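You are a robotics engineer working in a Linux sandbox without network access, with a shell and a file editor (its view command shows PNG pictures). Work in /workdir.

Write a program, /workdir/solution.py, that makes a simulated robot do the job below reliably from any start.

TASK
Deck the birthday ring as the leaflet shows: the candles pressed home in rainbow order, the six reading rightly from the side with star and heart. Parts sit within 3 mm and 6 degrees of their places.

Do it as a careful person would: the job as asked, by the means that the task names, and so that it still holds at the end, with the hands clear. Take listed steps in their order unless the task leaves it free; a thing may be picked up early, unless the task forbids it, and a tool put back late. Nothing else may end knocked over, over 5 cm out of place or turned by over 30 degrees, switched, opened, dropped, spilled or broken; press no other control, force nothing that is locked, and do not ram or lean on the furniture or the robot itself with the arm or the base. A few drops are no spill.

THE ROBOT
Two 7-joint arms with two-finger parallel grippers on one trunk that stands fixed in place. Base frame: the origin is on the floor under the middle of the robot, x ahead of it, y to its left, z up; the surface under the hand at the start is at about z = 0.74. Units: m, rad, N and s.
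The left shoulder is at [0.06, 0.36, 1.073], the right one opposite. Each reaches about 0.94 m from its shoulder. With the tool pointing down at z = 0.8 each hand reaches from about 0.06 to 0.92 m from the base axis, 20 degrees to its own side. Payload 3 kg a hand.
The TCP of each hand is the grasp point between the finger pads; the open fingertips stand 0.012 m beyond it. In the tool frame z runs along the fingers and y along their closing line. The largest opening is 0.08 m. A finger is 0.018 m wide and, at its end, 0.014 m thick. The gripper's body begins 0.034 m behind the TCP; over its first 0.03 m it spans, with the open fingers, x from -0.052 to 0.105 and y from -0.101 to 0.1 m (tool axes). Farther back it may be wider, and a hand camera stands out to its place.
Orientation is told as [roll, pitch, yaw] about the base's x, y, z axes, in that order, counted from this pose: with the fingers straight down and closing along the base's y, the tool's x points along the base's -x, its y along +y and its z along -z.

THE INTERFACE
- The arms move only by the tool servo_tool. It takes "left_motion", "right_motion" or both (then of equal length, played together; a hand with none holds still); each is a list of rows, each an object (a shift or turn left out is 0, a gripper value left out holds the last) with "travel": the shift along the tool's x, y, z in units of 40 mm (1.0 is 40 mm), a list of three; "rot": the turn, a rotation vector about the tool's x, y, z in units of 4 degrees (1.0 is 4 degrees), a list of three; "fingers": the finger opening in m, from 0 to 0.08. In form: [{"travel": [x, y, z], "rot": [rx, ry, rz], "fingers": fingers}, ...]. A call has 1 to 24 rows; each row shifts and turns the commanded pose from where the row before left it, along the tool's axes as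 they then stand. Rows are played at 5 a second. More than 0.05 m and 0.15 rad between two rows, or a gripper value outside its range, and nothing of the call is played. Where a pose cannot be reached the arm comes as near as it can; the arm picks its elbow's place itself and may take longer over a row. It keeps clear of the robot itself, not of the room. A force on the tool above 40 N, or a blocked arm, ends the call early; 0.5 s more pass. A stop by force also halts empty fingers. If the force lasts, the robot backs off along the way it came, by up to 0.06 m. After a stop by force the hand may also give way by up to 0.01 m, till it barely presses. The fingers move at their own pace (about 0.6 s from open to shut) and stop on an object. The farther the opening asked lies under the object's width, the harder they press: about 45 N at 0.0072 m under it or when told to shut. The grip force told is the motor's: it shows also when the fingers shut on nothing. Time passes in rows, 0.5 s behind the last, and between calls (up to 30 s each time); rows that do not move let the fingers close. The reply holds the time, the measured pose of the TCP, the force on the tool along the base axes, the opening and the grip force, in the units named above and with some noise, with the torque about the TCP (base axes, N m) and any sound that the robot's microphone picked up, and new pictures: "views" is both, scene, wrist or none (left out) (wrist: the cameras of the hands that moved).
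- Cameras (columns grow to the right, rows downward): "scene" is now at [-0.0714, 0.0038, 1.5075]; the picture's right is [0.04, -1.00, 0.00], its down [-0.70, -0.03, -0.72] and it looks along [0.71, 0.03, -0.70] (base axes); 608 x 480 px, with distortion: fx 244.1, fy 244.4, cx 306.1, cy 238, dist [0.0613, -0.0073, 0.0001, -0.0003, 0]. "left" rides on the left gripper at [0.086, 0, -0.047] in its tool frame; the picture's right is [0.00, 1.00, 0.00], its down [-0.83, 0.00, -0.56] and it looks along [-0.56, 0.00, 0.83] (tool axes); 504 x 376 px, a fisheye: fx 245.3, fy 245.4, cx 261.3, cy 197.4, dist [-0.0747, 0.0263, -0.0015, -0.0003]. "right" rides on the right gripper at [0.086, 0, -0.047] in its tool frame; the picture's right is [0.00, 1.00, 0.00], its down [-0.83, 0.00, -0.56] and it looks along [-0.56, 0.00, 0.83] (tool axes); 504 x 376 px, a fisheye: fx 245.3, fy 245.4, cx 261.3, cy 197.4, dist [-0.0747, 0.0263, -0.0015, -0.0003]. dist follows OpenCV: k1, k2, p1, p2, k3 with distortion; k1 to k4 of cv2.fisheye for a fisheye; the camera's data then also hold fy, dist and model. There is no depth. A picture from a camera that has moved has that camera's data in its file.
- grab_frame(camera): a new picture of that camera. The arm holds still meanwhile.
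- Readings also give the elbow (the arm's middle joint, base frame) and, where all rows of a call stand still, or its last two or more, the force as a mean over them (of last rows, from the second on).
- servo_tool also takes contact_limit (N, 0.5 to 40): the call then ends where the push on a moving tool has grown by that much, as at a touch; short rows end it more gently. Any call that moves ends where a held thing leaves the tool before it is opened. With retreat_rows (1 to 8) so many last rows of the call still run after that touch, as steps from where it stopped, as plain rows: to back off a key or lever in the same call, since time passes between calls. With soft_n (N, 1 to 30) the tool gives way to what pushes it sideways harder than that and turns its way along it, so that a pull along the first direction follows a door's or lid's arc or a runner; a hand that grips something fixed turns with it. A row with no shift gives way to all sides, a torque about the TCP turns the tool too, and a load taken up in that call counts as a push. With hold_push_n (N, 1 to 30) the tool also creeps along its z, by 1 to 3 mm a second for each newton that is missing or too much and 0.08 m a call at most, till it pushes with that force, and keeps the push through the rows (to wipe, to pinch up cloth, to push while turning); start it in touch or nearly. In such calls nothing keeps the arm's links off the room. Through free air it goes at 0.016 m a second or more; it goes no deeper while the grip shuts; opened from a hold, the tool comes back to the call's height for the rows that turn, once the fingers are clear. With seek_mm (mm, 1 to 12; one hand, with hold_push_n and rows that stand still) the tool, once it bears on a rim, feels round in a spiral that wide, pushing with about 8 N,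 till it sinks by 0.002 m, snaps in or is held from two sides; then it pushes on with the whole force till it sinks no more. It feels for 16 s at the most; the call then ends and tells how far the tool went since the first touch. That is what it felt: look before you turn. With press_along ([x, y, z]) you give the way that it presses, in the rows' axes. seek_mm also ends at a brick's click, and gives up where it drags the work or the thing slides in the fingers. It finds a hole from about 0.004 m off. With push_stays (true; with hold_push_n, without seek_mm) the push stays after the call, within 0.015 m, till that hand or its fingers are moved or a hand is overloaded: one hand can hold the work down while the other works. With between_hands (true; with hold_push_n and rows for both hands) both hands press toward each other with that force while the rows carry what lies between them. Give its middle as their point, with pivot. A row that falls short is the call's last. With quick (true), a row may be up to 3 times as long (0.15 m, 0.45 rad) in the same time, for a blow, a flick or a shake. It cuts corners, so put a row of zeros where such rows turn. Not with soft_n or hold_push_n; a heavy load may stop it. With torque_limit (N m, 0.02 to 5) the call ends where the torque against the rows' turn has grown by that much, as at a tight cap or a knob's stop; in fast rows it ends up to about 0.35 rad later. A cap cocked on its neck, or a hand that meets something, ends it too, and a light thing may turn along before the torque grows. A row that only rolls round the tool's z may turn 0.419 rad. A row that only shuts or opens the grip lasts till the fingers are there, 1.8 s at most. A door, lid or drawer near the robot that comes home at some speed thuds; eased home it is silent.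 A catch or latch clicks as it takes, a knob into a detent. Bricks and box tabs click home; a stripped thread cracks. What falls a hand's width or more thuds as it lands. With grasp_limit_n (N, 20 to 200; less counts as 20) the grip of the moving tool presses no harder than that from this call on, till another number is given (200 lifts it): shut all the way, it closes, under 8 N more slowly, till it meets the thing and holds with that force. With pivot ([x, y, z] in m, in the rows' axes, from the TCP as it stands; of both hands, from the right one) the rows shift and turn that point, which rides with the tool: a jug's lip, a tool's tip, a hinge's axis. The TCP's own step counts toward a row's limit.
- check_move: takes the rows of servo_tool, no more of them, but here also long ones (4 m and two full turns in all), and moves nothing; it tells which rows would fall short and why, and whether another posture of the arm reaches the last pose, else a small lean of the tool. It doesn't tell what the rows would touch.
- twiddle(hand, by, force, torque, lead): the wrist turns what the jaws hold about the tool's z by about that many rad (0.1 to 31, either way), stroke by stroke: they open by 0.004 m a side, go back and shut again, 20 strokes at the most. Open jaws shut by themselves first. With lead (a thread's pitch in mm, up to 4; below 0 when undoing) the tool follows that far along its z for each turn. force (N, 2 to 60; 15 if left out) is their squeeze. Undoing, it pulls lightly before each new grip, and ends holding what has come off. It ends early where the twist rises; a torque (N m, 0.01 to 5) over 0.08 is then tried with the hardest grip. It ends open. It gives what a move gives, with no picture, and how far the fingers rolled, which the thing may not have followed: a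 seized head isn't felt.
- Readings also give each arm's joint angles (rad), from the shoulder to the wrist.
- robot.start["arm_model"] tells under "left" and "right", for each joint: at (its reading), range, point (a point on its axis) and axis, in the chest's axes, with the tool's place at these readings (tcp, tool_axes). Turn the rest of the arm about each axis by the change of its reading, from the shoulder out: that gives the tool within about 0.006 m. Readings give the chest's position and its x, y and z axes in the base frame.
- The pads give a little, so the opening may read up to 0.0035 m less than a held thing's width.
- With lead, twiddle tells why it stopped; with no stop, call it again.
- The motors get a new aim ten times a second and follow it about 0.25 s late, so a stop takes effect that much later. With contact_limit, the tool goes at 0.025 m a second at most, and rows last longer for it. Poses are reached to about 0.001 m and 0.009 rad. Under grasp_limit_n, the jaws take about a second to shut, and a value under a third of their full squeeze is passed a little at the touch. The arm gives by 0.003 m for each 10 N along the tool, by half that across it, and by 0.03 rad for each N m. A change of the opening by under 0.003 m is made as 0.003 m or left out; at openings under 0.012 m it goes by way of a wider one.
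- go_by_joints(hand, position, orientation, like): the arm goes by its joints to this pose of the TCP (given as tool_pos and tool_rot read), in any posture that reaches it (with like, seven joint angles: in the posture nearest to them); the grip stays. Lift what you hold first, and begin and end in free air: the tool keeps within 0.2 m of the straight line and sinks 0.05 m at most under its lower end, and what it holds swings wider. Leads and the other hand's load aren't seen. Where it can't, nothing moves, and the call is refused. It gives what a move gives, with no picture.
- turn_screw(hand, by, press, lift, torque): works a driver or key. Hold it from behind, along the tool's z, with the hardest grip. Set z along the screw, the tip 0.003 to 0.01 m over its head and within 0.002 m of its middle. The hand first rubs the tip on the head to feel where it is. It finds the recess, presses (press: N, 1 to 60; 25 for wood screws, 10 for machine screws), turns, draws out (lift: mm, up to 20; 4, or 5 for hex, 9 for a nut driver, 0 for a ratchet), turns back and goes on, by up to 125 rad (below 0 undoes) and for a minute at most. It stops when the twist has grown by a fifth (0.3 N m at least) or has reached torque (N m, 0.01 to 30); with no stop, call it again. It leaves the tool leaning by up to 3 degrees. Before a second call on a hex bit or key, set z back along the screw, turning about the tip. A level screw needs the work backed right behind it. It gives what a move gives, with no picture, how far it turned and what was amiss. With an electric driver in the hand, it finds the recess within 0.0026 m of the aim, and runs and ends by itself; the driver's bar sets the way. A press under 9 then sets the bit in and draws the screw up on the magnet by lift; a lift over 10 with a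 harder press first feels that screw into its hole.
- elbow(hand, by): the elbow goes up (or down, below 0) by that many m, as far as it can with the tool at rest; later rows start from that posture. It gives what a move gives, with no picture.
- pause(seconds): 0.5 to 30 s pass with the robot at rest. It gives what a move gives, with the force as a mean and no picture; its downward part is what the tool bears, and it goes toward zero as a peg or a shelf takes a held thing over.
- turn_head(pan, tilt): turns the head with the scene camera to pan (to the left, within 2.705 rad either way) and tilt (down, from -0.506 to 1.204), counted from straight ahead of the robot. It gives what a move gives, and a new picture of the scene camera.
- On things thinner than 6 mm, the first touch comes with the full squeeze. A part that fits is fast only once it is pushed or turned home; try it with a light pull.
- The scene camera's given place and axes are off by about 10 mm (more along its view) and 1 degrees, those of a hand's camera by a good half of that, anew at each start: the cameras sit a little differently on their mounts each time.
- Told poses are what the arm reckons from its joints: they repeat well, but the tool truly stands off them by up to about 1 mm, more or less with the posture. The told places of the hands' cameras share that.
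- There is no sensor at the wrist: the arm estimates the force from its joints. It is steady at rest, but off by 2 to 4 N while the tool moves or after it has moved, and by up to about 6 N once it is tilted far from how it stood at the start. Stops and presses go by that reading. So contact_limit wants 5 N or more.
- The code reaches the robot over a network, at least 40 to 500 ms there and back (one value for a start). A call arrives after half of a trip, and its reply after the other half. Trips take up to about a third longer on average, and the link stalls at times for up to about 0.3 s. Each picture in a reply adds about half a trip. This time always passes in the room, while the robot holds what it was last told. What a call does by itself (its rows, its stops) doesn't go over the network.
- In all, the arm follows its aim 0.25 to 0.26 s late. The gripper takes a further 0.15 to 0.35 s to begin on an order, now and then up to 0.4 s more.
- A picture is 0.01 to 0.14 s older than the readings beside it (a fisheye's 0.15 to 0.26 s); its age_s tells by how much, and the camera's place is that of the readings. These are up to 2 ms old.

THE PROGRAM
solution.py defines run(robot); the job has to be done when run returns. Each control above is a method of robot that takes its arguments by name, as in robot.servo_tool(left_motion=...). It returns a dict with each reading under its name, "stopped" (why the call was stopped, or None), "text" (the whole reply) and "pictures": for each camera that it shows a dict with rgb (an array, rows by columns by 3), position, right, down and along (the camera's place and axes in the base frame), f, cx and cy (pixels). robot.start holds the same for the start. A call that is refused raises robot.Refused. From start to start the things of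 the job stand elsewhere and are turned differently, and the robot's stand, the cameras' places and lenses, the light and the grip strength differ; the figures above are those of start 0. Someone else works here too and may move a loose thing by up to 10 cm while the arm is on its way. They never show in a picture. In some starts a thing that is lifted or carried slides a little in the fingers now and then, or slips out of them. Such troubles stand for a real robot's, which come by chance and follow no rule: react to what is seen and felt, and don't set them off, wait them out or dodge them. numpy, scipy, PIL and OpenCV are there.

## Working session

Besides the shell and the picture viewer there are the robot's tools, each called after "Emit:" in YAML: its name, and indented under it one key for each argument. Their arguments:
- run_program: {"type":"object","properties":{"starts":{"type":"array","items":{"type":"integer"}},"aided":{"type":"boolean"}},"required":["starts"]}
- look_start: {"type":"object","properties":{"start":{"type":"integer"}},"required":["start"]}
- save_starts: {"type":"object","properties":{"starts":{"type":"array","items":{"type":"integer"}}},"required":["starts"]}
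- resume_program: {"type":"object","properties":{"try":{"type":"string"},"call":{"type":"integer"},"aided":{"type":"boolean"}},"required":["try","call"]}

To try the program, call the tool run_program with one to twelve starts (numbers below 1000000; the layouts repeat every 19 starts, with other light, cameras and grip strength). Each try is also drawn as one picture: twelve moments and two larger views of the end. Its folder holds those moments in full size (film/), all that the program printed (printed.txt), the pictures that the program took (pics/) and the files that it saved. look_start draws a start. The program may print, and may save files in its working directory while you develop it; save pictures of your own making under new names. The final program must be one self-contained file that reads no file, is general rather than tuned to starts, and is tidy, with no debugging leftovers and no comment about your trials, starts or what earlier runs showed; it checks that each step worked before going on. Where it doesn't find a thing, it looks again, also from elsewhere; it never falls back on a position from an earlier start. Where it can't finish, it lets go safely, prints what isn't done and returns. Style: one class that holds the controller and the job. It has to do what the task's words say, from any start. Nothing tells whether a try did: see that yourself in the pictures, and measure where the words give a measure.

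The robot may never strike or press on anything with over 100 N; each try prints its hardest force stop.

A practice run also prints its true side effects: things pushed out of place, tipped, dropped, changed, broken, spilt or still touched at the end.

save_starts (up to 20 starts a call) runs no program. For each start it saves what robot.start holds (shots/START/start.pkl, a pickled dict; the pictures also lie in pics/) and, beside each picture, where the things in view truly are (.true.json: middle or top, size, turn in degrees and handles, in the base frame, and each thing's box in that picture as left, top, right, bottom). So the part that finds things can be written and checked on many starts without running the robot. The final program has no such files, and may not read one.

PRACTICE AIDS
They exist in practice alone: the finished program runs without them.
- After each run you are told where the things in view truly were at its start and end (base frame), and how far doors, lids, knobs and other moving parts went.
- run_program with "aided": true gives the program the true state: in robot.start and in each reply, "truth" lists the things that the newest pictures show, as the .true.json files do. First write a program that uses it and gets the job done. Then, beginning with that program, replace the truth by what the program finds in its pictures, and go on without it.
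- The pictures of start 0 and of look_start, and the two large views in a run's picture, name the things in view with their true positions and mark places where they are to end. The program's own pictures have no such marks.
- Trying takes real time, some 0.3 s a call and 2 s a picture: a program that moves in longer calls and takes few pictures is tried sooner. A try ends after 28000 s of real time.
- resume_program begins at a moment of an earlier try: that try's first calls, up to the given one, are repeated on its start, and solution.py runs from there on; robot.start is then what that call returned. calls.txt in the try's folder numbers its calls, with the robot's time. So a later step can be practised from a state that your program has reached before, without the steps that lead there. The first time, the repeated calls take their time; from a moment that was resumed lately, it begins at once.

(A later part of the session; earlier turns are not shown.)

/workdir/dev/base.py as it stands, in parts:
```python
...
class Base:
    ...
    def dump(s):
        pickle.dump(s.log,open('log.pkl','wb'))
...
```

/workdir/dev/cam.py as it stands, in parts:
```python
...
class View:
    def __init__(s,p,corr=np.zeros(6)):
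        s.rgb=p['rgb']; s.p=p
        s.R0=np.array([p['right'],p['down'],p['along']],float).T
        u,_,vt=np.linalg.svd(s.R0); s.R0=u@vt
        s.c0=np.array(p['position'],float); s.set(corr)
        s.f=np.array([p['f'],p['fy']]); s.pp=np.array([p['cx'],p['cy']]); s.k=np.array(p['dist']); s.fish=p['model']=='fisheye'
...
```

View /workdir/v/a.png

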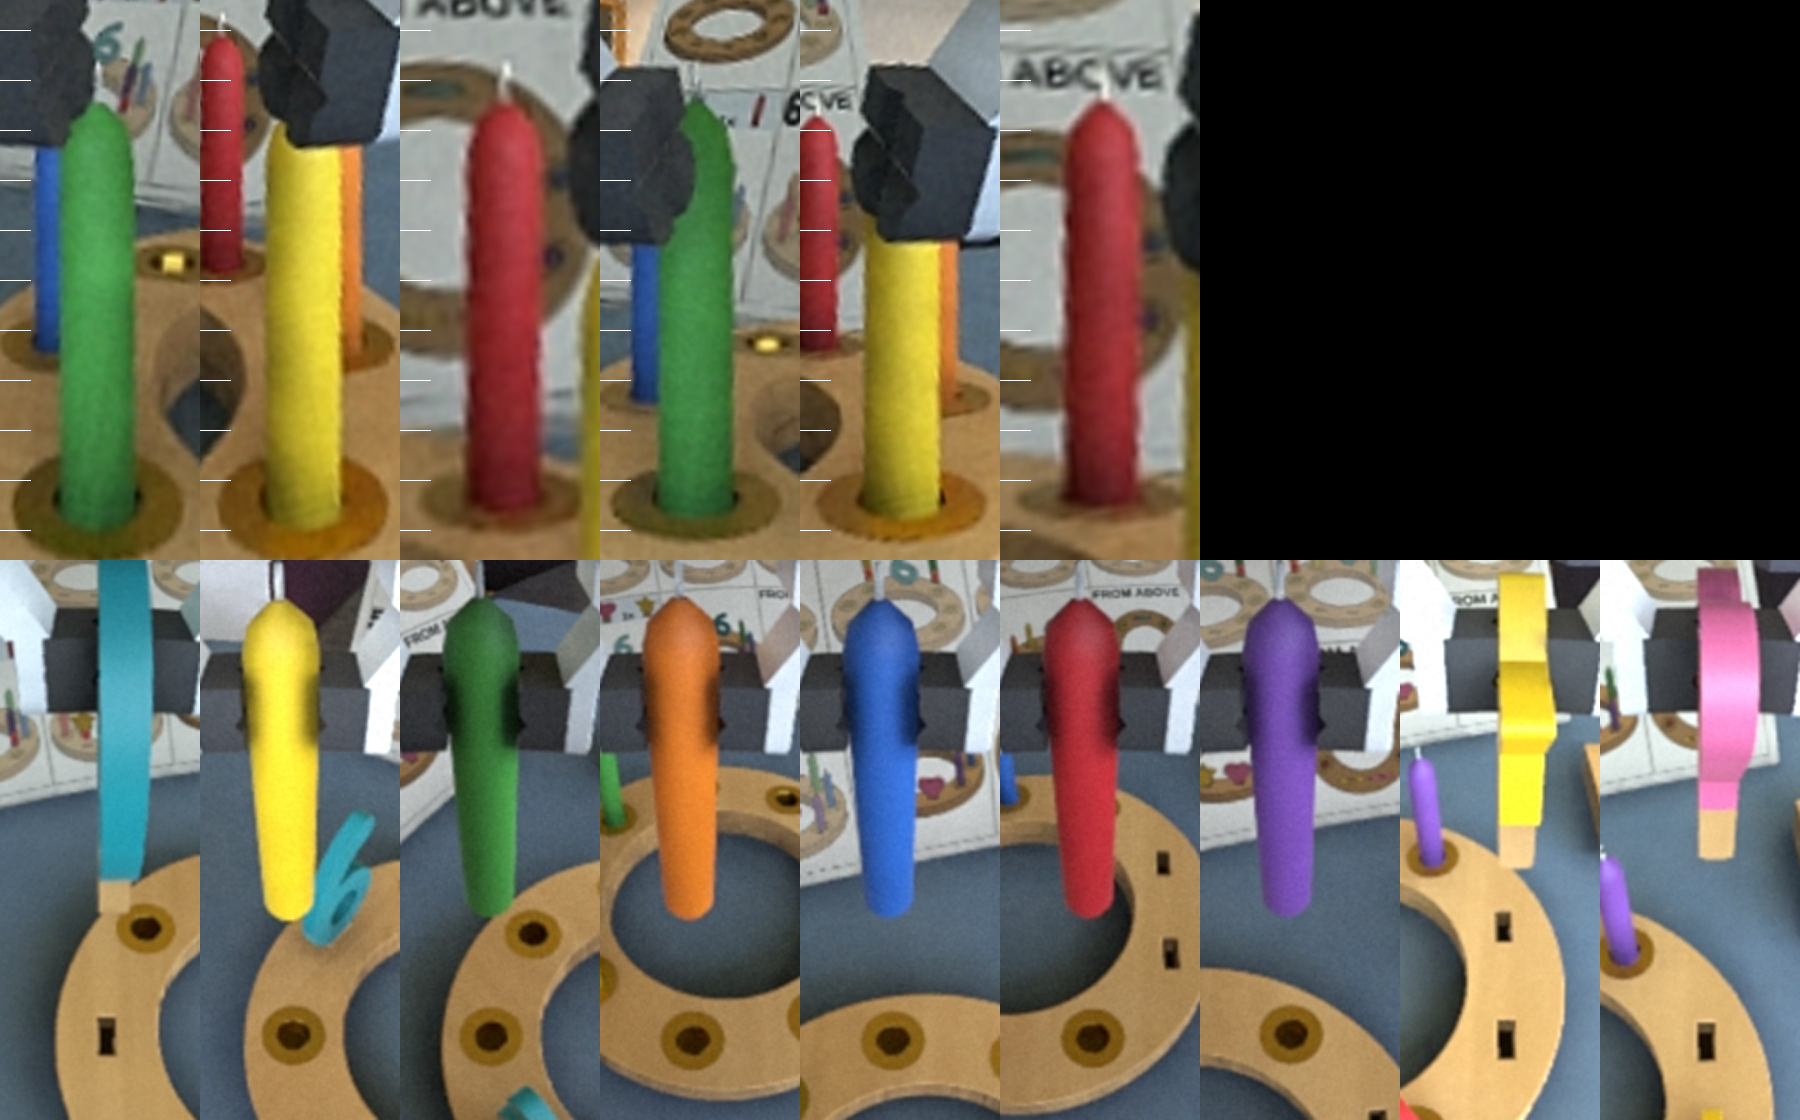

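```bash
cd /workdir; cat > dev/p1_const.py <<'E'
"""Decks the birthday ring: six, candles, heart and star, in the leaflet's order.

Poses are 4 x 4 matrices in the base frame, lengths are in metres. A part's frame lies at
the middle of its foot, with z up along it and x across a figure's face. The ring's frame
lies at the middle of its top, with y toward the six.
"""
from types import SimpleNamespace

import cv2
import numpy as np
from scipy.ndimage import gaussian_filter1d
from scipy.spatial.transform import Rotation

HANDS = ("left", "right")
CANDLES = ("red", "orange", "yellow", "green", "blue", "purple")
FIGURES = ("six", "star", "heart")
# The leaflet's steps in their order, with each place's angle round the ring in degrees.
PLACES = {"six": 90, "green": 50, "yellow": 130, "blue": 10, "orange": 170,
          "purple": 330, "red": 210, "heart": 290, "star": 250}

TABLE = 0.74
RING_TOP = TABLE + 0.026
FOOT = TABLE + 0.010  # height of a part's foot, in the ring as in its stand
RING_OUTER, RING_INNER, RING_PLACES, BRASS = 0.126, 0.074, 0.100, 0.0168
SLOT = (0.0105, 0.0045)  # half length and half width
LEAFLET = (0.21, 0.0965, 0.265)  # half width, half depth and height of the tent card

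# Chroma (red against blue, green against both) of each material, in light and in shade.
CHROMA = {
    "red": [(0.43, -0.26), (0.52, -0.28)], "orange": [(0.44, -0.02), (0.53, -0.07)],
    "yellow": [(0.35, 0.16), (0.43, 0.14)], "green": [(0.0, 0.30), (0.07, 0.28)],
    "blue": [(-0.41, -0.07), (-0.30, -0.06)], "purple": [(-0.16, -0.20), (-0.04, -0.17)],
    "six": [(-0.33, 0.14), (-0.21, 0.15)], "heart": [(0.11, -0.16), (0.20, -0.19)],
    "wood": [(0.19, 0.02), (0.27, 0.02)], "cloth": [(-0.08, 0.02), (-0.15, -0.01)],
    "grey": [(0.01, 0.0)],
}
CHROMA_BINS = 128


E
cat > dev/p2_geom.py <<'E'
def pose_at(position=(0, 0, 0), yaw=0.0):
    pose = np.eye(4)
    pose[:2, :2] = [[np.cos(yaw), -np.sin(yaw)], [np.sin(yaw), np.cos(yaw)]]
    pose[:3, 3] = position
    return pose


def twist(x):
    """The pose of a shift x[:3] and a rotation vector x[3:6]."""
    pose = pose_at(x[:3])
    pose[:3, :3] = cv2.Rodrigues(np.array(x[3:6], float))[0]
    return pose


def shifted(pose, by):
    return pose_at(by) @ pose


def carry(pose, points):
    return np.asarray(points) @ pose[:3, :3].T + pose[:3, 3]


def yaw_of(pose):
    return np.arctan2(pose[1, 0], pose[0, 0])


def lean_of(pose):
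    return np.arccos(np.clip(pose[2, 2], -1, 1))


def turn_between(a, b):
    """The rotation vector from pose a to pose b, in a's axes."""
    return Rotation.from_matrix(a[:3, :3].T @ b[:3, :3]).as_rotvec()


def distance(a, b):
    return np.linalg.norm(a[:3, 3] - b[:3, 3])


def circle(radius, count, start=0.0, end=2 * np.pi, closed=False):
    angles = np.linspace(start, end, count, endpoint=closed)
    return radius * np.c_[np.cos(angles), np.sin(angles), np.zeros(count)]


def place_of(name):
    """A part's pose in the ring's frame when it is home."""
    angle = np.radians(PLACES[name])
    return pose_at([RING_PLACES * np.cos(angle), RING_PLACES * np.sin(angle), FOOT - RING_TOP])


def candle_shape(bottom):
    """A candle from that height (mm) up, as convex pieces."""
    profile = [(bottom, 7.5), (35, 7.5), (60, 7.5), (84, 7.5), (89, 6.6), (92, 4.6), (95, 1.3)]
    rims = [(circle(radius, 24) + [0, 0, height]) / 1000 for height, radius in profile]
    return [np.vstack(rims[a:b]) for a, b in ((0, 2), (1, 3), (2, 7))]


def figure_shape(name):
    """The painted part of a figure, as convex pieces; its outline is given in mm."""
    def arc(x, z, radius, start, end, count):
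        return circle(radius, count, np.radians(start), np.radians(end), True)[:, :2] + [x, z]

    outlines = [[(-10, 18), (10, 18), (10, 30), (-10, 30)]]
    if name == "six":
        outlines += [np.vstack([arc(0, 45, 25, a, a + 30, 4), arc(0, 45, 11, a, a + 30, 2)])
                     for a in range(0, 360, 30)]
        spine = [(-18, 45), (-17.5, 56), (-14.3, 68), (-8.3, 79), (0.3, 88.2), (12, 95)]
        dots = [arc(x, z, 7, 0, 342, 20) for x, z in spine]
        outlines += [np.vstack(pair) for pair in zip(dots, dots[1:])]
    elif name == "heart":
        half = np.vstack([arc(12, 51.3, 15, -40, 143, 16), [(0, 27), (10, 27)]])
        outlines += [half, half * [-1, 1]]
    else:
        tips, notches = arc(0, 44, 27, 90, 378, 5), arc(0, 44, 14, 54, 414, 6)
        outlines += [[tips[i], notches[i], (0, 44), notches[i + 1]] for i in range(5)]
    return [np.array([(x, y, z) for y in (-4, 4) for x, z in outline]) / 1000
            for outline in outlines]


def ring_edges():
    """Points on the edges of the ring's top, the way off the wood at each, and which are rims."""
    out = circle(1, 120)
    points, ways = [out * RING_OUTER, out * RING_INNER], [out, -out]
    for name in PLACES:
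        middle = place_of(name)[:3, 3] * [1, 1, 0]
        if name in CANDLES:
            points.append(middle + circle(BRASS, 28))
            ways.append(-circle(1, 28))
        else:
            for side in (-1, 1):
                points.append([middle + [t * SLOT[0], side * SLOT[1], 0]
                               for t in np.linspace(-0.7, 0.7, 6)])
                ways.append([(0, -side, 0)] * 6)
    points = np.vstack(points)
    return points, np.vstack(ways), np.arange(len(points)) < 2 * len(out)


def chroma_tables():
    """For each material, how likely it is at each quantised chroma."""
    axis = np.linspace(-0.8, 0.8, CHROMA_BINS)
    x, y = np.meshgrid(axis, axis, indexing="ij")
    weights = {name: sum(np.exp(-((x - a) ** 2 + (y - b) ** 2) / (2 * 0.06 ** 2)) for a, b in tones)
               for name, tones in CHROMA.items()}
    total = sum(weights.values()) + 1e-4
    tables = {name: (w / total).astype(np.float32).ravel() for name, w in weights.items()}
    tables["star"] = tables["yellow"]
    tables["painted"] = sum(tables[name] for name in PLACES if name != "star")
    return tables


FREE_SHAPES = {name: candle_shape(0) if name in CANDLES else figure_shape(name) for name in PLACES}
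SEATED_SHAPES = {**FREE_SHAPES, **{name: candle_shape(17.5) for name in CANDLES}}
RING_POINTS, RING_WAYS, RING_RIMS = ring_edges()
LIKELIHOOD = chroma_tables()


E
cat > dev/p3_vision.py <<'E'
def make_view(picture, mount):
    """A picture with its camera, whose told pose is corrected by the twist `mount`."""
    told = pose_at(picture["position"])
    axes = np.array([picture["right"], picture["down"], picture["along"]]).T
    told[:3, :3] = Rotation.from_matrix(axes).as_matrix()
    rgb = np.asarray(picture["rgb"], np.float32)
    r, g, b = cv2.split(cv2.GaussianBlur(rgb, (0, 0), 0.7))
    chroma = np.array([r - b, (2 * g - r - b) / np.sqrt(3)]) / (r + g + b + 8)
    bins = np.round((np.clip(chroma, -0.8, 0.8) / 1.6 + 0.5) * (CHROMA_BINS - 1)).astype(int)
    view = SimpleNamespace(
        rgb=rgb, code=bins[0] * CHROMA_BINS + bins[1], maps={}, told=told, pose=told @ twist(mount),
        focal=np.array([picture["f"], picture["fy"]]), fisheye=picture["model"] == "fisheye",
        centre=np.array([picture["cx"], picture["cy"]]), dist=np.array(picture["dist"], float))
    rows, columns = np.indices(rgb.shape[:2])
    valid = np.zeros(rgb.shape[:2], bool)
    valid[3:-3, 3:-3] = True
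    if view.fisheye:
        valid &= np.hypot(columns - view.centre[0], rows - view.centre[1]) < 0.94 * view.focal[0]
    fingers = (rows > 0.6 * len(rows)) * view.fisheye * likeness(view, "grey")
    view.valid = valid.astype(np.float32)
    view.open = (view.valid * (1 - fingers)).astype(np.float32)
    return view


def likeness(view, material):
    if material not in view.maps:
        view.maps[material] = LIKELIHOOD[material][view.code]
    return view.maps[material]


def lens(view, t):
    """The lens's stretch at an angle (fisheye) or a tangent (else) off its axis."""
    terms = view.dist[:4] if view.fisheye else view.dist[:2]
    return 1 + sum(k * t ** (2 * i + 2) for i, k in enumerate(terms))


def project(view, points):
    local = (points - view.pose[:3, 3]) @ view.pose[:3, :3]
    off = np.hypot(local[..., 0], local[..., 1]) + 1e-9
    t = np.minimum(np.arctan2(off, local[..., 2]), 1.5 if view.fisheye else 1.15)
    t = t if view.fisheye else np.tan(t)
    return local[..., :2] * (t * lens(view, t) / off)[..., None] * view.focal + view.centre


def on_level(view, pixel, height):
    """Where a pixel's ray meets that height, or None."""
    x = (pixel - view.centre) / view.focal
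    t = off = np.linalg.norm(x) + 1e-9
    for _ in range(10):
        t = off / lens(view, t)
    t = t if view.fisheye else np.arctan(t)
    ray = view.pose[:3, :3] @ np.r_[x / off * np.sin(t), np.cos(t)]
    length = (height - view.pose[2, 3]) / min(ray[2], -1e-6)
    return view.pose[:3, 3] + length * ray if 0 < length < 1.6 else None


def sample(image, pixels):
    """Image values at a two-dimensional array of pixels; zero outside."""
    pixels = pixels.astype(np.float32)
    return cv2.remap(image, pixels[..., 0], pixels[..., 1], cv2.INTER_LINEAR)


def solve(residuals, x, slack, scale):
    """Robust least squares on pixel residuals, with x held near zero within `slack`."""
    for _ in range(6):
        r = residuals(x)
        jacobian = np.array([(residuals(x + 1e-5 * e) - r) / 1e-5 for e in np.eye(len(x))])
        weighted = jacobian / (scale ** 2 + r ** 2) / 4
        x = x - np.linalg.solve(weighted @ jacobian.T + np.diag(slack ** -2.0),
                                weighted @ r + x / slack ** 2)
    return x


def silhouette(view, shape, pose):
    """A shape's mask in a window of the picture, the window, and its pieces' outlines."""
    pixels = np.split(project(view, carry(pose, np.vstack(shape))).astype(np.float32),
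                      np.cumsum([len(piece) for piece in shape])[:-1])
    low, high = np.vstack(pixels).min(0), np.vstack(pixels).max(0)
    pad = 4 + 0.15 * (high - low).max()
    size = np.array(view.valid.shape[::-1])
    low = np.clip(low - pad, 0, size - 2).astype(int)
    high = np.clip(high + pad, low + 2, size).astype(int)
    mask = np.zeros((high - low)[::-1], np.uint8)
    hulls = [cv2.convexHull(p, returnPoints=False)[:, 0] for p in pixels]
    for p, hull in zip(pixels, hulls):
        cv2.fillConvexPoly(mask, np.round((p[hull] - low) * 16).astype(np.int32), 1, shift=4)
    return mask, np.s_[low[1]:high[1], low[0]:high[0]], pixels, hulls


def overlap(views, name, shape, pose):
    """How well a part at that pose explains its colour in the views, from 0 to 1."""
    total, weight = 0.0, 0.15
    for view in views:
        mask, window, _, _ = silhouette(view, shape, pose)
        own = likeness(view, name)[window] * view.valid[window]
        other = view.open[window] * np.clip(1 - likeness(view, "painted")[window], 0, 1)
        hit, miss = (own * mask).sum(), (other * mask).sum()
        seen = (hit + miss) / (mask.sum() + 20)
        total += seen * hit / (own.sum() + miss + 1)
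        weight += seen
    return total / weight


def part_edges(view, shape, pose):
    """Points of a shape on its outline in a view, with the outline's outward normals."""
    mask, window, pixels, hulls = silhouette(view, shape, pose)
    points, normals = [], []
    for piece, p, hull in zip(shape, pixels, hulls):
        for a, b in zip(hull, np.roll(hull, -1)):
            step = p[b] - p[a]
            length = np.linalg.norm(step) + 1e-6
            count = int(min(length, 300) / 2.5) + 1
            points += [piece[a] + (piece[b] - piece[a]) * (i + 0.5) / count for i in range(count)]
            normals += [np.array([step[1], -step[0]]) / length] * count
    points, normals = np.array(points), np.array(normals)
    at = project(view, carry(pose, points))
    beyond = at + 2.0 * normals - [window[1].start, window[0].start]
    free = np.nonzero(sample(mask.astype(np.float32), beyond[None])[0] < 0.2)[0]
    free = free[np.unique(np.round(at[free] / 2), axis=0, return_index=True)[1]]
    return points[free], normals[free]


def ring_edges_in(view, pose):
    """The ring's edge points that stand out in a view, with their normals off the wood."""
    points, ways = carry(pose, RING_POINTS), RING_WAYS @ pose[:3, :3].T
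    at = project(view, points)
    along = project(view, points + 1e-4 * np.cross(pose[:3, 2], ways)) - at
    normals = along[:, ::-1] * [1, -1] / (np.linalg.norm(along, axis=1)[:, None] + 1e-12)
    normals *= np.sign(((project(view, points + 1e-4 * ways) - at) * normals).sum(1))[:, None]
    shown = ((view.pose[:3, 3] - points) * ways).sum(1) < 0
    shown |= ~RING_RIMS
    return RING_POINTS[shown], normals[shown]


def match_edges(view, name, shape, pose, reach):
    """Finds the edges of a part or the ring within `reach` pixels of where that pose puts them."""
    if name == "ring":
        points, normals = ring_edges_in(view, pose)
        own = likeness(view, "wood")
        signal = own * view.rgb[..., 2]
    else:
        points, normals = part_edges(view, shape, pose)
        signal = own = likeness(view, name)
    if len(points) == 0:
        return points, normals, normals, 0
    steps = np.arange(-reach - 3, reach + 3.1, 0.5)
    at = project(view, carry(pose, points))
    lines = at[:, None] + steps[:, None] * normals[:, None]
    slope = np.linalg.norm(gaussian_filter1d(sample(view.rgb, lines), 1.4, 1, order=1), axis=2)
    level, own = sample(signal, lines), sample(own * view.valid, lines)
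    fall = 1 - level[:, 10:] / (level[:, :-10] + 1e-3)
    gate = (own[:, :-10] > 0.5) & (fall > 0.25) & (sample(view.valid, lines)[:, 10:] > 0.9)
    before, middle, after = slope[:, 4:-6], slope[:, 5:-5], slope[:, 6:-4]
    strength = middle * gate * (middle >= before) * (middle > after)
    best = np.arange(len(points)), strength.argmax(1)
    found = strength[best] > 1.5
    bend = np.minimum(before[best] - 2 * middle[best] + after[best], -1e-6)
    offset = steps[5:-5][best[1]] + 0.25 * (before[best] - after[best]) / bend
    expected = sample(view.open, at[None])[0] > 0.5
    return points[found], (at + offset[:, None] * normals)[found], normals[found], expected.sum()


def edge_errors(view, pose, match):
    points, pixels, normals, _ = match
    return ((project(view, carry(pose, points)) - pixels) * normals).sum(1)


def refine(views, name, shape, pose, slack, prior=None, pivot=(0, 0, 0), reaches=(6, 3, 2)):
    """Fits a pose to edges, within `slack` of the prior; gives it with the share of edges met."""
    hinge, back = (pose if prior is None else prior) @ pose_at(pivot), pose_at(-np.array(pivot))
    start = pose @ pose_at(pivot)
    x = np.r_[(np.linalg.inv(hinge) @ start)[:3, 3], turn_between(hinge, start)]

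    def errors(y):
        return np.concatenate([edge_errors(view, hinge @ twist(y) @ back, match)
                               for view, match in zip(views, matches)])

    for reach in reaches:
        matches = [match_edges(view, name, shape, hinge @ twist(x) @ back, reach) for view in views]
        x = solve(errors, x, np.array(slack), reach / 4)
    met = (np.abs(errors(x)) < 1.0).sum() / (sum(match[3] for match in matches) + 20)
    return hinge @ twist(x) @ back, met


def level_map(view, image, height, xs, ys):
    x, y = np.meshgrid(xs, ys, indexing="ij")
    return sample(image, project(view, np.stack([x, y, np.full_like(x, height)], -1)))


def search_ring(view):
    """The ring's rough pose from one view: a wooden annulus, turned so that its brass discs fit."""
    xs, ys = np.arange(0.2, 1.1, 0.004), np.arange(-0.6, 0.6, 0.004)
    clear = view.open * (1 - likeness(view, "painted"))
    wood = level_map(view, clear * (2 * likeness(view, "wood") - 1), RING_TOP, xs, ys)
    radius = np.hypot(*np.mgrid[-38:39, -38:39]) * 0.004
    kernel = np.where((radius > RING_INNER) & (radius < RING_OUTER), 1.0, -0.8 * (radius < 0.15))
    score = cv2.filter2D(wood, -1, kernel, borderType=cv2.BORDER_CONSTANT)
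    score = np.minimum(score, 2.5 * cv2.filter2D(wood, -1, np.maximum(kernel, 0)))
    i, j = np.unravel_index(score.argmax(), score.shape)
    pose = pose_at([xs[i], ys[j], RING_TOP])
    band = carry(pose, [circle(r, 180) for r in np.linspace(0.089, 0.111, 6)])
    pixels = project(view, band)
    weight = sample(view.open, pixels).mean(0)
    bare = sample(likeness(view, "wood") * view.rgb[..., 2] * view.open, pixels).mean(0)
    dark = weight - np.minimum(bare / (np.percentile(bare[weight > 0.5 * weight.max()], 75) + 1)
                               if weight.max() > 0 else 0, weight)
    dark -= weight * dark.sum() / (weight.sum() + 1e-6)
    degrees = np.arange(0, 360, 2)
    pattern = sum(np.exp(-(((degrees - angle + 180) % 360 - 180) / 7.0) ** 2)
                  * (1.0 if name in CANDLES else 0.3) for name, angle in PLACES.items())
    best = np.argmax([dark @ np.roll(pattern, k) for k in range(len(degrees))])
    return pose @ pose_at(yaw=np.radians(degrees[best]))


def search_part(views, name, shape, postures, near=None):
    """The pose that best explains the part's colour, among postures set at its blobs."""
    middle = (np.vstack(shape).min(0) + np.vstack(shape).max(0)) / 2
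    guesses = [] if near is None else [near]
    spots = []
    for view in views:
        _, _, stats, centres = cv2.connectedComponentsWithStats(
            (likeness(view, name) * view.valid > 0.5).astype(np.uint8))
        for blob in 1 + np.argsort(-stats[1:, cv2.CC_STAT_AREA])[:5]:
            spot = on_level(view, centres[blob], carry(postures[0], middle)[2])
            if (stats[blob, cv2.CC_STAT_AREA] > 15 and spot is not None
                    and all(np.linalg.norm(spot - other) > 0.008 for other in spots)):
                spots.append(spot)
                guesses += [shifted(p, spot - carry(p, middle)) for p in postures]
    scored = sorted(((overlap(views, name, shape, p), p) for p in guesses), key=lambda s: -s[0])
    best = (0.0, None)
    for score, pose in scored[:4]:
        for step in (0.008, 0.004, 0.002, 0.001):
            for _ in range(6):
                centre = carry(pose, middle)
                trials = [shifted(pose, way) for way in circle(step, 6)]
                if len(postures) > 1:
                    trials += [pose_at(centre, turn * step) @ shifted(pose, -centre) for turn in (-30, 30)]
                scores = [overlap(views, name, shape, trial) for trial in trials]
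                if max(scores) <= score:
                    break
                score, pose = max(scores), trials[np.argmax(scores)]
        if score > best[0]:
            best = (score, pose)
    return best[1], best[0]


E
cat > dev/lib.py <<'E'
import glob,pickle,sys,time,json
for f in sorted(glob.glob('/workdir/dev/p[1-4]_*.py')): exec(compile(open(f).read(),f,'exec'))
np.set_printoptions(suppress=True,precision=2,linewidth=200)
def save(n,im): cv2.imwrite(n,cv2.cvtColor(np.ascontiguousarray(np.clip(im,0,255).astype(np.uint8)),cv2.COLOR_RGB2BGR))
def grid(ims,n):
    ims=list(ims)
    while len(ims)%n: ims.append(np.zeros_like(ims[0]))
    return np.vstack([np.hstack(ims[i:i+n]) for i in range(0,len(ims),n)])
def things(truth):
    out={}; cs=[t for t in truth if t['name']=='birthday candle']
    if len(cs)==6: out.update(zip(CANDLES,cs))
    for t in truth:
        k={'birthday ring':'ring','number six':'six','wooden star':'star','wooden heart':'heart','candle block':'block','figure holder':'holder','leaflet':'leaflet'}.get(t['name'])
        if k: out[k]=t
    return out
def wrapd(a): return (a+180)%360-180
def draw(view,items,k=2):
    im=cv2.resize(view.rgb,None,fx=k,fy=k,interpolation=cv2.INTER_CUBIC).clip(0,255).astype(np.uint8)
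    for name,shape,pose in items:
        P=ring_edges_in(view,pose)[0] if name=='ring' else part_edges(view,shape,pose)[0]
        if len(P):
            for u in project(view,carry(pose,P)): cv2.circle(im,tuple(np.round((u+.5)*k-.5).astype(int).tolist()),0 if k<2 else 1,(255,255,255),-1)
    return im
E
cat > /tmp/a.py <<'E'
exec(open('/workdir/dev/lib.py').read())
for f in sorted(glob.glob('runs/006_start*/log.pkl')):
    L=pickle.load(open(f,'rb')); out=[]; t0=time.time()
    for l in L:
        if 'carried' in l[0] or 'done' in l[0] or l[1]=='scene':
            v=make_view(l[2]['pictures'][l[1]],np.zeros(6)); T=things(l[2]['truth'])
            if 'ring' not in T: continue
            p=search_ring(v); q,met=refine([v],'ring',None,p,[.02,.02,.02,.02,.02,.1],reaches=(12,6,3,2))
            e=np.linalg.norm(q[:2,3]-T['ring']['centre'][:2])*1000; a=wrapd(np.degrees(yaw_of(q))-T['ring']['yaw'])
            out.append(f"{met:.2f}"+(f"[{l[0]} {e:.0f} {a:.0f}]" if e>20 or abs(a)>4 else ''))
    print(f[9:16],' '.join(out),round(time.time()-t0,1))
E
python3 /tmp/a.py
```

```text
start10 0.68[ 25 -1] 0.95 0.93 0.88 0.87 0.91 0.91 0.82 0.93 0.75 0.74 0.74 0.82 0.75 0.72 0.79 0.76 0.69 0.69 0.9
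start11 0.51 0.92 0.92 0.90 0.91 0.89 0.91 0.77 0.77 0.81 0.91 0.75 0.73 0.76 0.83 0.77 0.75 0.73[heart carried 8 -160] 0.73[heart done 8 -160] 0.9
start12 0.61 0.95 0.91 0.89 0.89 0.90 0.89 0.77 0.72 0.81 0.90 0.78 0.74 0.75 0.79 0.78 0.74 0.75 0.75 0.9
start15 0.83 0.93 0.89 0.90 0.92 0.87 0.87 0.76 0.72 0.83 0.91 0.75 0.72 0.74 0.80 0.76 0.77 0.77 0.77 1.0
start17 0.65[ 25 1] 0.95 0.94 0.91 0.89 0.87 0.87 0.82 0.92 0.77 0.74 0.76 0.86 0.76 0.73 0.80 0.80 0.76 0.72 0.8
start18 0.76 0.96 0.95 0.89 0.89 0.90 0.89 0.77 0.74 0.81 0.86 0.78 0.75 0.73 0.79 0.76 0.76 0.80 0.80 0.8
start21 0.71[ 25 -1] 0.86 0.88 0.93 0.92 0.87 0.86 0.84 0.95 0.76 0.73 0.76 0.85 0.75 0.73 0.80 0.78 0.72 0.72 0.8
start22 0.65 0.92 0.92 0.94 0.94 0.88 0.88 0.78 0.75 0.85 0.92 0.77 0.74 0.77 0.80 0.75 0.75 0.77 0.78 0.9
start3/ 0.69 0.95 0.92 0.88 0.90 0.91 0.90 0.77 0.73 0.86 0.92 0.76 0.75 0.79 0.83 0.74 0.76 0.76 0.77 0.9
start5/ 0.74 0.92 0.93 0.91 0.92 0.89 0.90 0.78 0.75 0.84 0.91 0.76 0.73 0.86 0.85 0.76 0.75 0.70[heart carried 5 -160] 0.70[heart done 5 -160] 0.8
start6/ 0.71 0.94 0.91 0.90 0.92 0.91 0.90 0.77 0.73 0.85 0.92 0.77 0.75 0.74 0.85 0.79 0.80 0.79 0.80 0.9
start9/ 0.76 0.93 0.91 0.90 0.89 0.87 0.86 0.86 0.93 0.78 0.72 0.77 0.85 0.77 0.73 0.78 0.80 0.74 0.73 1.0
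```

```bash
cd /workdir; cat > /tmp/a.py <<'E'
exec(open('/workdir/dev/lib.py').read())
from scipy.optimize import least_squares
rows=[]
for f in sorted(glob.glob('runs/006_start*/log.pkl')):
    L=pickle.load(open(f,'rb'))
    for h in HANDS:
      G=[]
      for l in L:
        if ('carried' in l[0] or 'done' in l[0]) and l[1]==h:
            v=make_view(l[2]['pictures'][l[1]],np.zeros(6)); T=things(l[2]['truth'])
            if 'ring' not in T: continue
            p=pose_at(T['ring']['centre'][:2]+[RING_TOP],np.radians(T['ring']['yaw']))
            q,met=refine([v],'ring',None,p,[.02,.02,.02,.02,.02,.1],reaches=(20,12,6,3,2))
            P,U,N,_=match_edges(v,'ring',None,q,2)
            i=np.array([np.argmin(np.abs(RING_POINTS-a).sum(1)) for a in P]); W=RING_WAYS[i]; r=np.hypot(P[:,0],P[:,1])
            slot=(i>=240)&(np.abs(W[:,0])==0)&(np.abs(W[:,1])==1)&(np.abs(P[:,1])>0.0885)&(np.abs(P[:,0])<0.045)
            kind=np.where(i<120,0,np.where(i<240,1,np.where(slot,3,2)))
            def res(x):
                Q=P+W*x[6+kind][:,None]+(kind==2)[:,None]*np.array([0,0,x[10]])
                return np.r_[((project(v,carry(q@twist(x),Q))-U)*N).sum(1),x[6:]/0.003]
            s=least_squares(res,np.zeros(11),loss='cauchy',f_scale=0.3,x_scale=0.001)
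            G.append(np.r_[s.x[6:]*1000,np.median(np.abs(s.fun))*1.48])
      if G: print(f[9:16],h,len(G),np.median(G,0),np.std(G,0)); rows.append(np.median(G,0))
print(np.mean(rows,0))
E
python3 /tmp/a.py
```

```text
start10 left 6 [ 0.21  0.11 -0.03  0.44  1.11  0.14] [0.11 0.03 0.01 0.3  0.18 0.01]
start10 right 12 [-0.01  0.03 -0.02  0.14  0.7   0.15] [0.26 0.12 0.04 0.12 0.34 0.02]
start11 left 6 [ 0.16  0.35 -0.03  0.23  0.62  0.17] [0.24 0.11 0.02 0.5  0.49 0.02]
start11 right 12 [ 0.08  0.13 -0.04  0.22  0.62  0.15] [0.19 0.08 0.02 0.08 0.41 0.02]
start12 left 6 [ 0.24  0.25 -0.03  0.55  1.12  0.17] [0.13 0.04 0.03 0.17 0.31 0.01]
start12 right 12 [ 0.07 -0.05 -0.09  0.09  0.86  0.15] [0.19 0.04 0.03 0.11 0.13 0.02]
start15 left 6 [ 0.13  0.04 -0.13  0.1   1.23  0.15] [0.2  0.07 0.01 0.29 0.4  0.01]
start15 right 12 [-0.04 -0.02 -0.08  0.02  0.81  0.14] [0.31 0.05 0.03 0.06 0.4  0.01]
start17 left 6 [-0.14  0.13  0.01  0.39  0.43  0.18] [0.14 0.11 0.04 0.16 0.2  0.03]
start17 right 12 [-0.32  0.   -0.1  -0.07  0.26  0.15] [0.19 0.1  0.02 0.08 0.33 0.03]
start18 left 6 [ 0.11  0.1  -0.13  0.08  1.01  0.17] [0.06 0.06 0.02 0.16 0.15 0.01]
start18 right 12 [ 0.05 -0.06 -0.12  0.09  0.78  0.14] [0.16 0.04 0.03 0.1  0.26 0.02]
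start21 left 6 [0.06 0.25 0.08 0.39 0.55 0.18] [0.12 0.13 0.05 0.18 0.18 0.03]
start21 right 12 [-0.15  0.09  0.01  0.27  0.3   0.13] [0.2  0.12 0.02 0.08 0.31 0.03]
start22 left 6 [ 0.07  0.26 -0.07  0.23  0.66  0.2 ] [0.16 0.1  0.03 0.34 0.47 0.04]
start22 right 12 [0.32 0.17 0.02 0.36 0.84 0.12] [0.14 0.11 0.03 0.14 0.28 0.02]
start3/ left 6 [ 0.12  0.26 -0.1   0.4   0.68  0.16] [0.13 0.12 0.02 0.13 0.32 0.03]
start3/ right 12 [ 0.12  0.   -0.09  0.12  0.76  0.13] [0.16 0.07 0.02 0.09 0.34 0.02]
start5/ left 6 [-0.05  0.14 -0.16  0.17  0.78  0.18] [0.14 0.13 0.02 0.18 0.32 0.02]
start5/ right 12 [0.19 0.16 0.04 0.35 0.87 0.14] [0.18 0.14 0.03 0.07 0.42 0.02]
start6/ left 6 [ 0.05  0.17 -0.11  0.26  0.65  0.17] [0.11 0.1  0.02 0.13 0.33 0.03]
start6/ right 12 [0.28 0.21 0.05 0.37 0.91 0.16] [0.2  0.11 0.04 0.11 0.47 0.03]
start9/ left 6 [0.04 0.21 0.03 0.09 0.63 0.15] [0.18 0.16 0.03 0.39 0.27 0.02]
start9/ right 12 [-0.08  0.1   0.03  0.27  0.46  0.14] [0.24 0.13 0.02 0.1  0.34 0.02]
[ 0.06  0.12 -0.04  0.23  0.73  0.15]
```

```bash
cd /workdir; python3 - <<'E'
import re
s=open('dev/p1_const.py').read().replace("SLOT = (0.0105, 0.0045)","SLOT = (0.0105, 0.0043)"); open('dev/p1_const.py','w').write(s)
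s=open('dev/p2_geom.py').read().replace("points.append(middle + circle(BRASS, 28))","points.append(middle + circle(BRASS, 28) + [0, 0, 0.0006])"); open('dev/p2_geom.py','w').write(s)
s=open('dev/p3_vision.py').read()
a=s.index("def search_ring(view):"); b=s.index("def search_part(")
s=s[:a]+'''def search_ring(view):
    """The ring's rough pose in one view: a wooden annulus, turned so that its places fit."""
    xs, ys = np.arange(0.2, 1.1, 0.004), np.arange(-0.6, 0.6, 0.004)
    clear = view.open * (1 - likeness(view, "painted"))
    wood = level_map(view, clear * (2 * likeness(view, "wood") - 1), RING_TOP, xs, ys)
    radius = np.hypot(*np.mgrid[-38:39, -38:39]) * 0.004
    kernel = np.where((radius > RING_INNER) & (radius < RING_OUTER), 1.0, -0.8 * (radius < 0.15))
    score = np.minimum(cv2.filter2D(wood, -1, kernel),
                       2.5 * cv2.filter2D(wood, -1, np.maximum(kernel, 0)))
    i, j = np.unravel_index(score.argmax(), score.shape)
    pose, _ = refine([view], "ring", None, pose_at([xs[i], ys[j], RING_TOP]),
                     [0.01, 0.01, 0.01, 0.01, 0.01, 1e-4], reaches=(10, 5))
    turns = [pose @ pose_at(yaw=yaw) for yaw in np.radians(np.arange(0, 40, 2.0))]
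    pose = max(turns, key=lambda turned: places_met(view, turned))
    turns = [pose @ pose_at(yaw=yaw) for yaw in np.radians(np.arange(0, 360, 40))]
    return max(turns, key=lambda turned: places_met(view, turned))


def places_met(view, pose):
    """How many edge points of the ring's sockets and slots are found where that pose puts them."""
    match = match_edges(view, "ring", None, pose, 2)
    inside = np.abs(np.hypot(match[0][:, 0], match[0][:, 1]) - RING_PLACES) < 0.02
    return np.exp(-edge_errors(view, pose, match)[inside] ** 2 / 4).sum()


def fit_mount(views, poses):
    """The camera's mounting twist and the ring's pose, from the ring as fitted in each view."""
    matches = [match_edges(view, "ring", None, pose, 2) for view, pose in zip(views, poses)]
    flat = pose_at([*np.median([p[:2, 3] for p in poses], 0), RING_TOP], yaw_of(poses[0]))

    def errors(x):
        for view in views:
            view.pose = view.told @ twist(x[:6])
        return [edge_errors(view, flat @ twist(x[6:]), m) for view, m in zip(views, matches)]

    x = np.zeros(12)
    slack = np.array([0.01, 0.01, 0.02, 0.03, 0.03, 0.03, 0.1, 0.1, 1e-4, 1e-4, 1e-4, 1.0])
    for scale in (10, 2, 0.7):
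        x = solve(lambda y: np.concatenate(errors(y)), x, slack, scale)
    return x[:6], flat @ twist(x[6:]), [np.median(np.abs(e)) for e in errors(x)]


'''+s[b:]
open('dev/p3_vision.py','w').write(s)
E
cat > /tmp/a.py <<'E'
exec(open('/workdir/dev/lib.py').read())
RS=[.02,.02,.02,.02,.02,.1]
M={}
for f in sorted(glob.glob('runs/00[467]_start*/log.pkl')):
    L=pickle.load(open(f,'rb'))
    for h in HANDS:
        t0=time.time()
        ls=[l for l in L if l[1]==h and (l[0]=='cal' or ('006' in f and ('carried' in l[0] or 'done' in l[0])))]
        if not ls: continue
        vs=[make_view(l[2]['pictures'][h],np.zeros(6)) for l in ls]
        fits=[refine([v],'ring',None,search_ring(v),RS) for v in vs]
        bad=[(l[0],round(wrapd(np.degrees(yaw_of(p))-things(l[2]['truth'])['ring']['yaw']))) for l,(p,m) in zip(ls,fits) if 'ring' in things(l[2]['truth'])]
        m,r,e=fit_mount(vs,[p for p,_ in fits]); M[f,h]=m
        print(f[5:16],h,m[:3]*1000,np.degrees(m[3:]),r[:2,3]*1000,np.array(e),[b for b in bad if abs(b[1])>4],round(time.time()-t0,1))
pickle.dump(M,open('/tmp/mounts.pkl','wb'))
E
python3 /tmp/a.py
```

```text
004_start2/ left [ -2.28   1.11 -17.39] [ 0.09 -0.3   0.96] [559.42 100.67] [  0.19   0.21   0.29   0.33   0.21 176.45] [('cal', 97)] 0.8
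004_start2/ right [ 3.28  0.48 -1.56] [ 0.17 -0.    0.35] [559.6  100.65] [0.21 0.33 1.41 0.53 0.13 0.68] [] 0.7
006_start10 left [ 7.44 -3.53  7.45] [ 0.13 -0.73  0.99] [635.86 -24.47] [0.45 0.34 0.36 0.21 0.16 0.4 ] [] 0.7
006_start10 right [-3.16 -1.6  -3.03] [ 0.05  0.27 -0.3 ] [635.08 -23.62] [0.42 0.22 0.63 0.4  0.17 0.16 0.54 0.26 0.19 0.21 0.65 0.3 ] [] 1.3
006_start11 left [-2.11  4.48  9.13] [ 0.37  0.18 -0.14] [634.85  73.35] [0.38 0.52 0.25 0.47 0.34 0.32] [] 0.6
006_start11 right [-0.93  9.5  10.83] [-0.59  0.44 -0.21] [635.16  72.32] [0.8  0.57 0.36 0.44 1.24 0.27 0.25 0.21 0.82 0.38 0.52 0.2 ] [] 1.2
006_start12 left [-6.19  0.61 -4.84] [-0.25 -0.13  0.55] [ 577.45 -105.52] [0.31 0.23 0.26 0.2  0.25 0.3 ] [] 0.7
006_start12 right [-3.14 -2.75  5.27] [-0.11  0.17 -0.47] [ 578.48 -105.64] [0.37 0.16 0.19 0.23 0.64 0.18 0.26 0.13 0.23 0.53 0.26 0.4 ] [] 1.5
006_start15 left [-5.1   0.54 -7.49] [-0.23  0.23  0.72] [642.54   2.21] [0.14 0.24 0.46 0.43 0.13 0.18] [] 0.8
006_start15 right [-0.84 -1.22 11.33] [-0.53  1.06 -0.16] [642.74   3.11] [0.24 0.18 0.28 0.25 0.32 0.25 0.37 0.17 0.28 0.49 0.33 0.16] [] 1.5
006_start17 left [ 6.43 10.7   4.19] [ 0.01 -0.07 -0.  ] [600.08 -81.15] [0.38 0.26 0.18 0.4  0.18 0.48] [] 0.8
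006_start17 right [-1.03 -0.77 11.58] [-0.02 -0.04  0.44] [599.83 -64.57] [0.42 0.31 0.54 0.22 0.21 0.27 0.28 0.23 0.19 0.22 0.33 0.6 ] [] 1.3
006_start18 left [ 0.48 -1.65 -1.48] [ 0.12 -0.55  0.31] [630.55  64.73] [0.24 0.53 0.28 0.77 0.2  0.42] [] 0.7
006_start18 right [ 1.58 -6.08 -1.84] [-0.35 -0.28 -0.12] [631.57  64.71] [0.32 0.79 0.76 0.27 1.05 0.54 1.01 0.17 1.18 0.76 0.52 0.23] [] 1.6
006_start21 left [-0.98 -0.86 -8.66] [-0.3   0.37  0.27] [551.42 105.07] [0.17 0.21 0.59 0.23 0.26 0.75] [] 0.7
006_start21 right [ 0.21 -7.04 17.21] [-0.12 -0.08  0.62] [559.08 100.77] [0.17 0.19 0.36 0.2  0.2  0.27 0.42 0.37 0.4  0.31 0.36 0.26] [] 1.4
006_start22 left [ 0.63  4.67 -1.32] [0.22 0.26 0.7 ] [549.94  -5.99] [0.2  0.12 0.23 0.28 0.3  0.44] [] 0.7
006_start22 right [ 4.76 -2.39 -1.79] [ 0.29  0.89 -0.28] [551.45  -5.8 ] [0.09 0.21 0.46 0.18 0.17 0.2  0.19 0.11 0.32 0.36 0.35 0.53] [] 1.4
006_start3/ left [ 4.37  0.47 -4.25] [ 0.69 -0.43  0.31] [551.32  -5.11] [0.18 0.2  0.6  0.55 0.5  0.53] [] 0.7
006_start3/ right [-6.7   5.54  5.47] [-0.74 -0.21  0.44] [551.15  -5.31] [0.3  0.36 0.15 0.13 1.03 0.41 0.35 0.14 0.43 0.36 0.14 1.35] [] 1.3
006_start5/ left [-0.33  0.15  1.51] [-0.05  0.08  0.56] [677.48  63.15] [1.14 1.32 0.29 0.19 0.22 0.23] [] 0.6
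006_start5/ right [-4.58  2.54  3.19] [ 0.25  0.69 -0.01] [675.91  62.4 ] [3.77 3.67 1.25 0.98 3.61 0.37 0.24 0.24 0.66 0.68 0.27 0.29] [] 1.2
006_start6/ left [ 7.52 -3.6  -0.74] [-0.15  0.46  0.15] [ 636.23 -120.96] [0.66 0.61 0.17 0.16 0.29 0.25] [] 0.6
006_start6/ right [-5.37 -4.72  8.7 ] [-0.94  0.55  0.41] [ 636.28 -119.39] [1.66 2.3  0.71 0.68 3.02 0.31 0.19 0.23 0.24 0.42 0.77 0.36] [] 1.3
006_start9/ left [ 4.07  2.17 -6.52] [ 0.21  0.24 -0.16] [606.91  80.6 ] [0.15 0.16 0.18 0.2  0.21 0.18] [] 0.7
006_start9/ right [-2.09 -5.85  2.16] [-0.58  0.29  0.03] [601.71  72.39] [0.19 0.27 0.31 0.2  0.18 0.14 0.39 0.17 0.24 0.31 0.86 0.24] [] 1.4
007_start5/ left [3.82 0.03 3.49] [-0.16  0.05  0.53] [681.15  59.7 ] [0.14 0.22 0.22 0.18 0.16] [] 0.6
```

```bash
cd /workdir; ls dev; cat > /tmp/a.py <<'E'
exec(open('/workdir/dev/lib.py').read())
RS=[.02,.02,.02,.02,.02,.1]
L=pickle.load(open('runs/004_start2/log.pkl','rb')); ims=[]
for h in HANDS:
    for l in L:
        if l[1]==h and l[0]=='cal':
            v=make_view(l[2]['pictures'][h],np.zeros(6)); p=search_ring(v); q,m=refine([v],'ring',None,p,RS)
            print(h,v.told[:3,3],q[:3,3]*1000,round(np.degrees(yaw_of(q)),1),round(m,2),round(places_met(v,q)),l[2]['pictures'][h]['age_s'])
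            ims.append(draw(v,[('ring',None,q)],1)[::-1,::-1])
save('v/a.png',grid(ims,4))
E
python3 /tmp/a.py
```

```text
base.py
cam.py
colours.py
layouts.py
lib.py
p1_const.py
p2_geom.py
p3_vision.py
ringfit.py
left [0.49 0.1  1.01] [563.43 104.38 749.28] -97.1 0.95 200 0.154
left [0.41 0.1  0.92] [570.58 103.87 753.29] -97.0 0.98 202 0.169
left [ 0.5  -0.01  0.95] [560.93 110.23 751.87] -97.2 0.99 201 0.152
left [0.5  0.21 0.95] [567.19  94.27 750.34] -97.2 1.01 201 0.17
left [0.58 0.22 1.03] [562.3   93.32 749.36] -97.0 1.05 201 0.162
left [0.5  0.1  0.93] [567.66 116.67 773.05] -0.8 0.11 19 0.179
right [0.49 0.1  1.02] [560.65  97.62 764.45] -98.2 0.95 202 0.22
right [0.4  0.1  0.92] [561.18  96.81 764.83] -98.4 1.01 201 0.211
right [ 0.5  -0.01  0.95] [561.32  99.13 764.04] -98.2 1.01 201 0.217
right [0.5  0.21 0.95] [557.04  97.92 763.24] -98.5 1.05 201 0.225
right [ 0.58 -0.02  1.04] [562.76 102.48 764.71] -98.2 1.03 203 0.197
right [0.5  0.1  0.94] [560.55  97.91 765.7 ] -98.2 0.96 199 0.194
```

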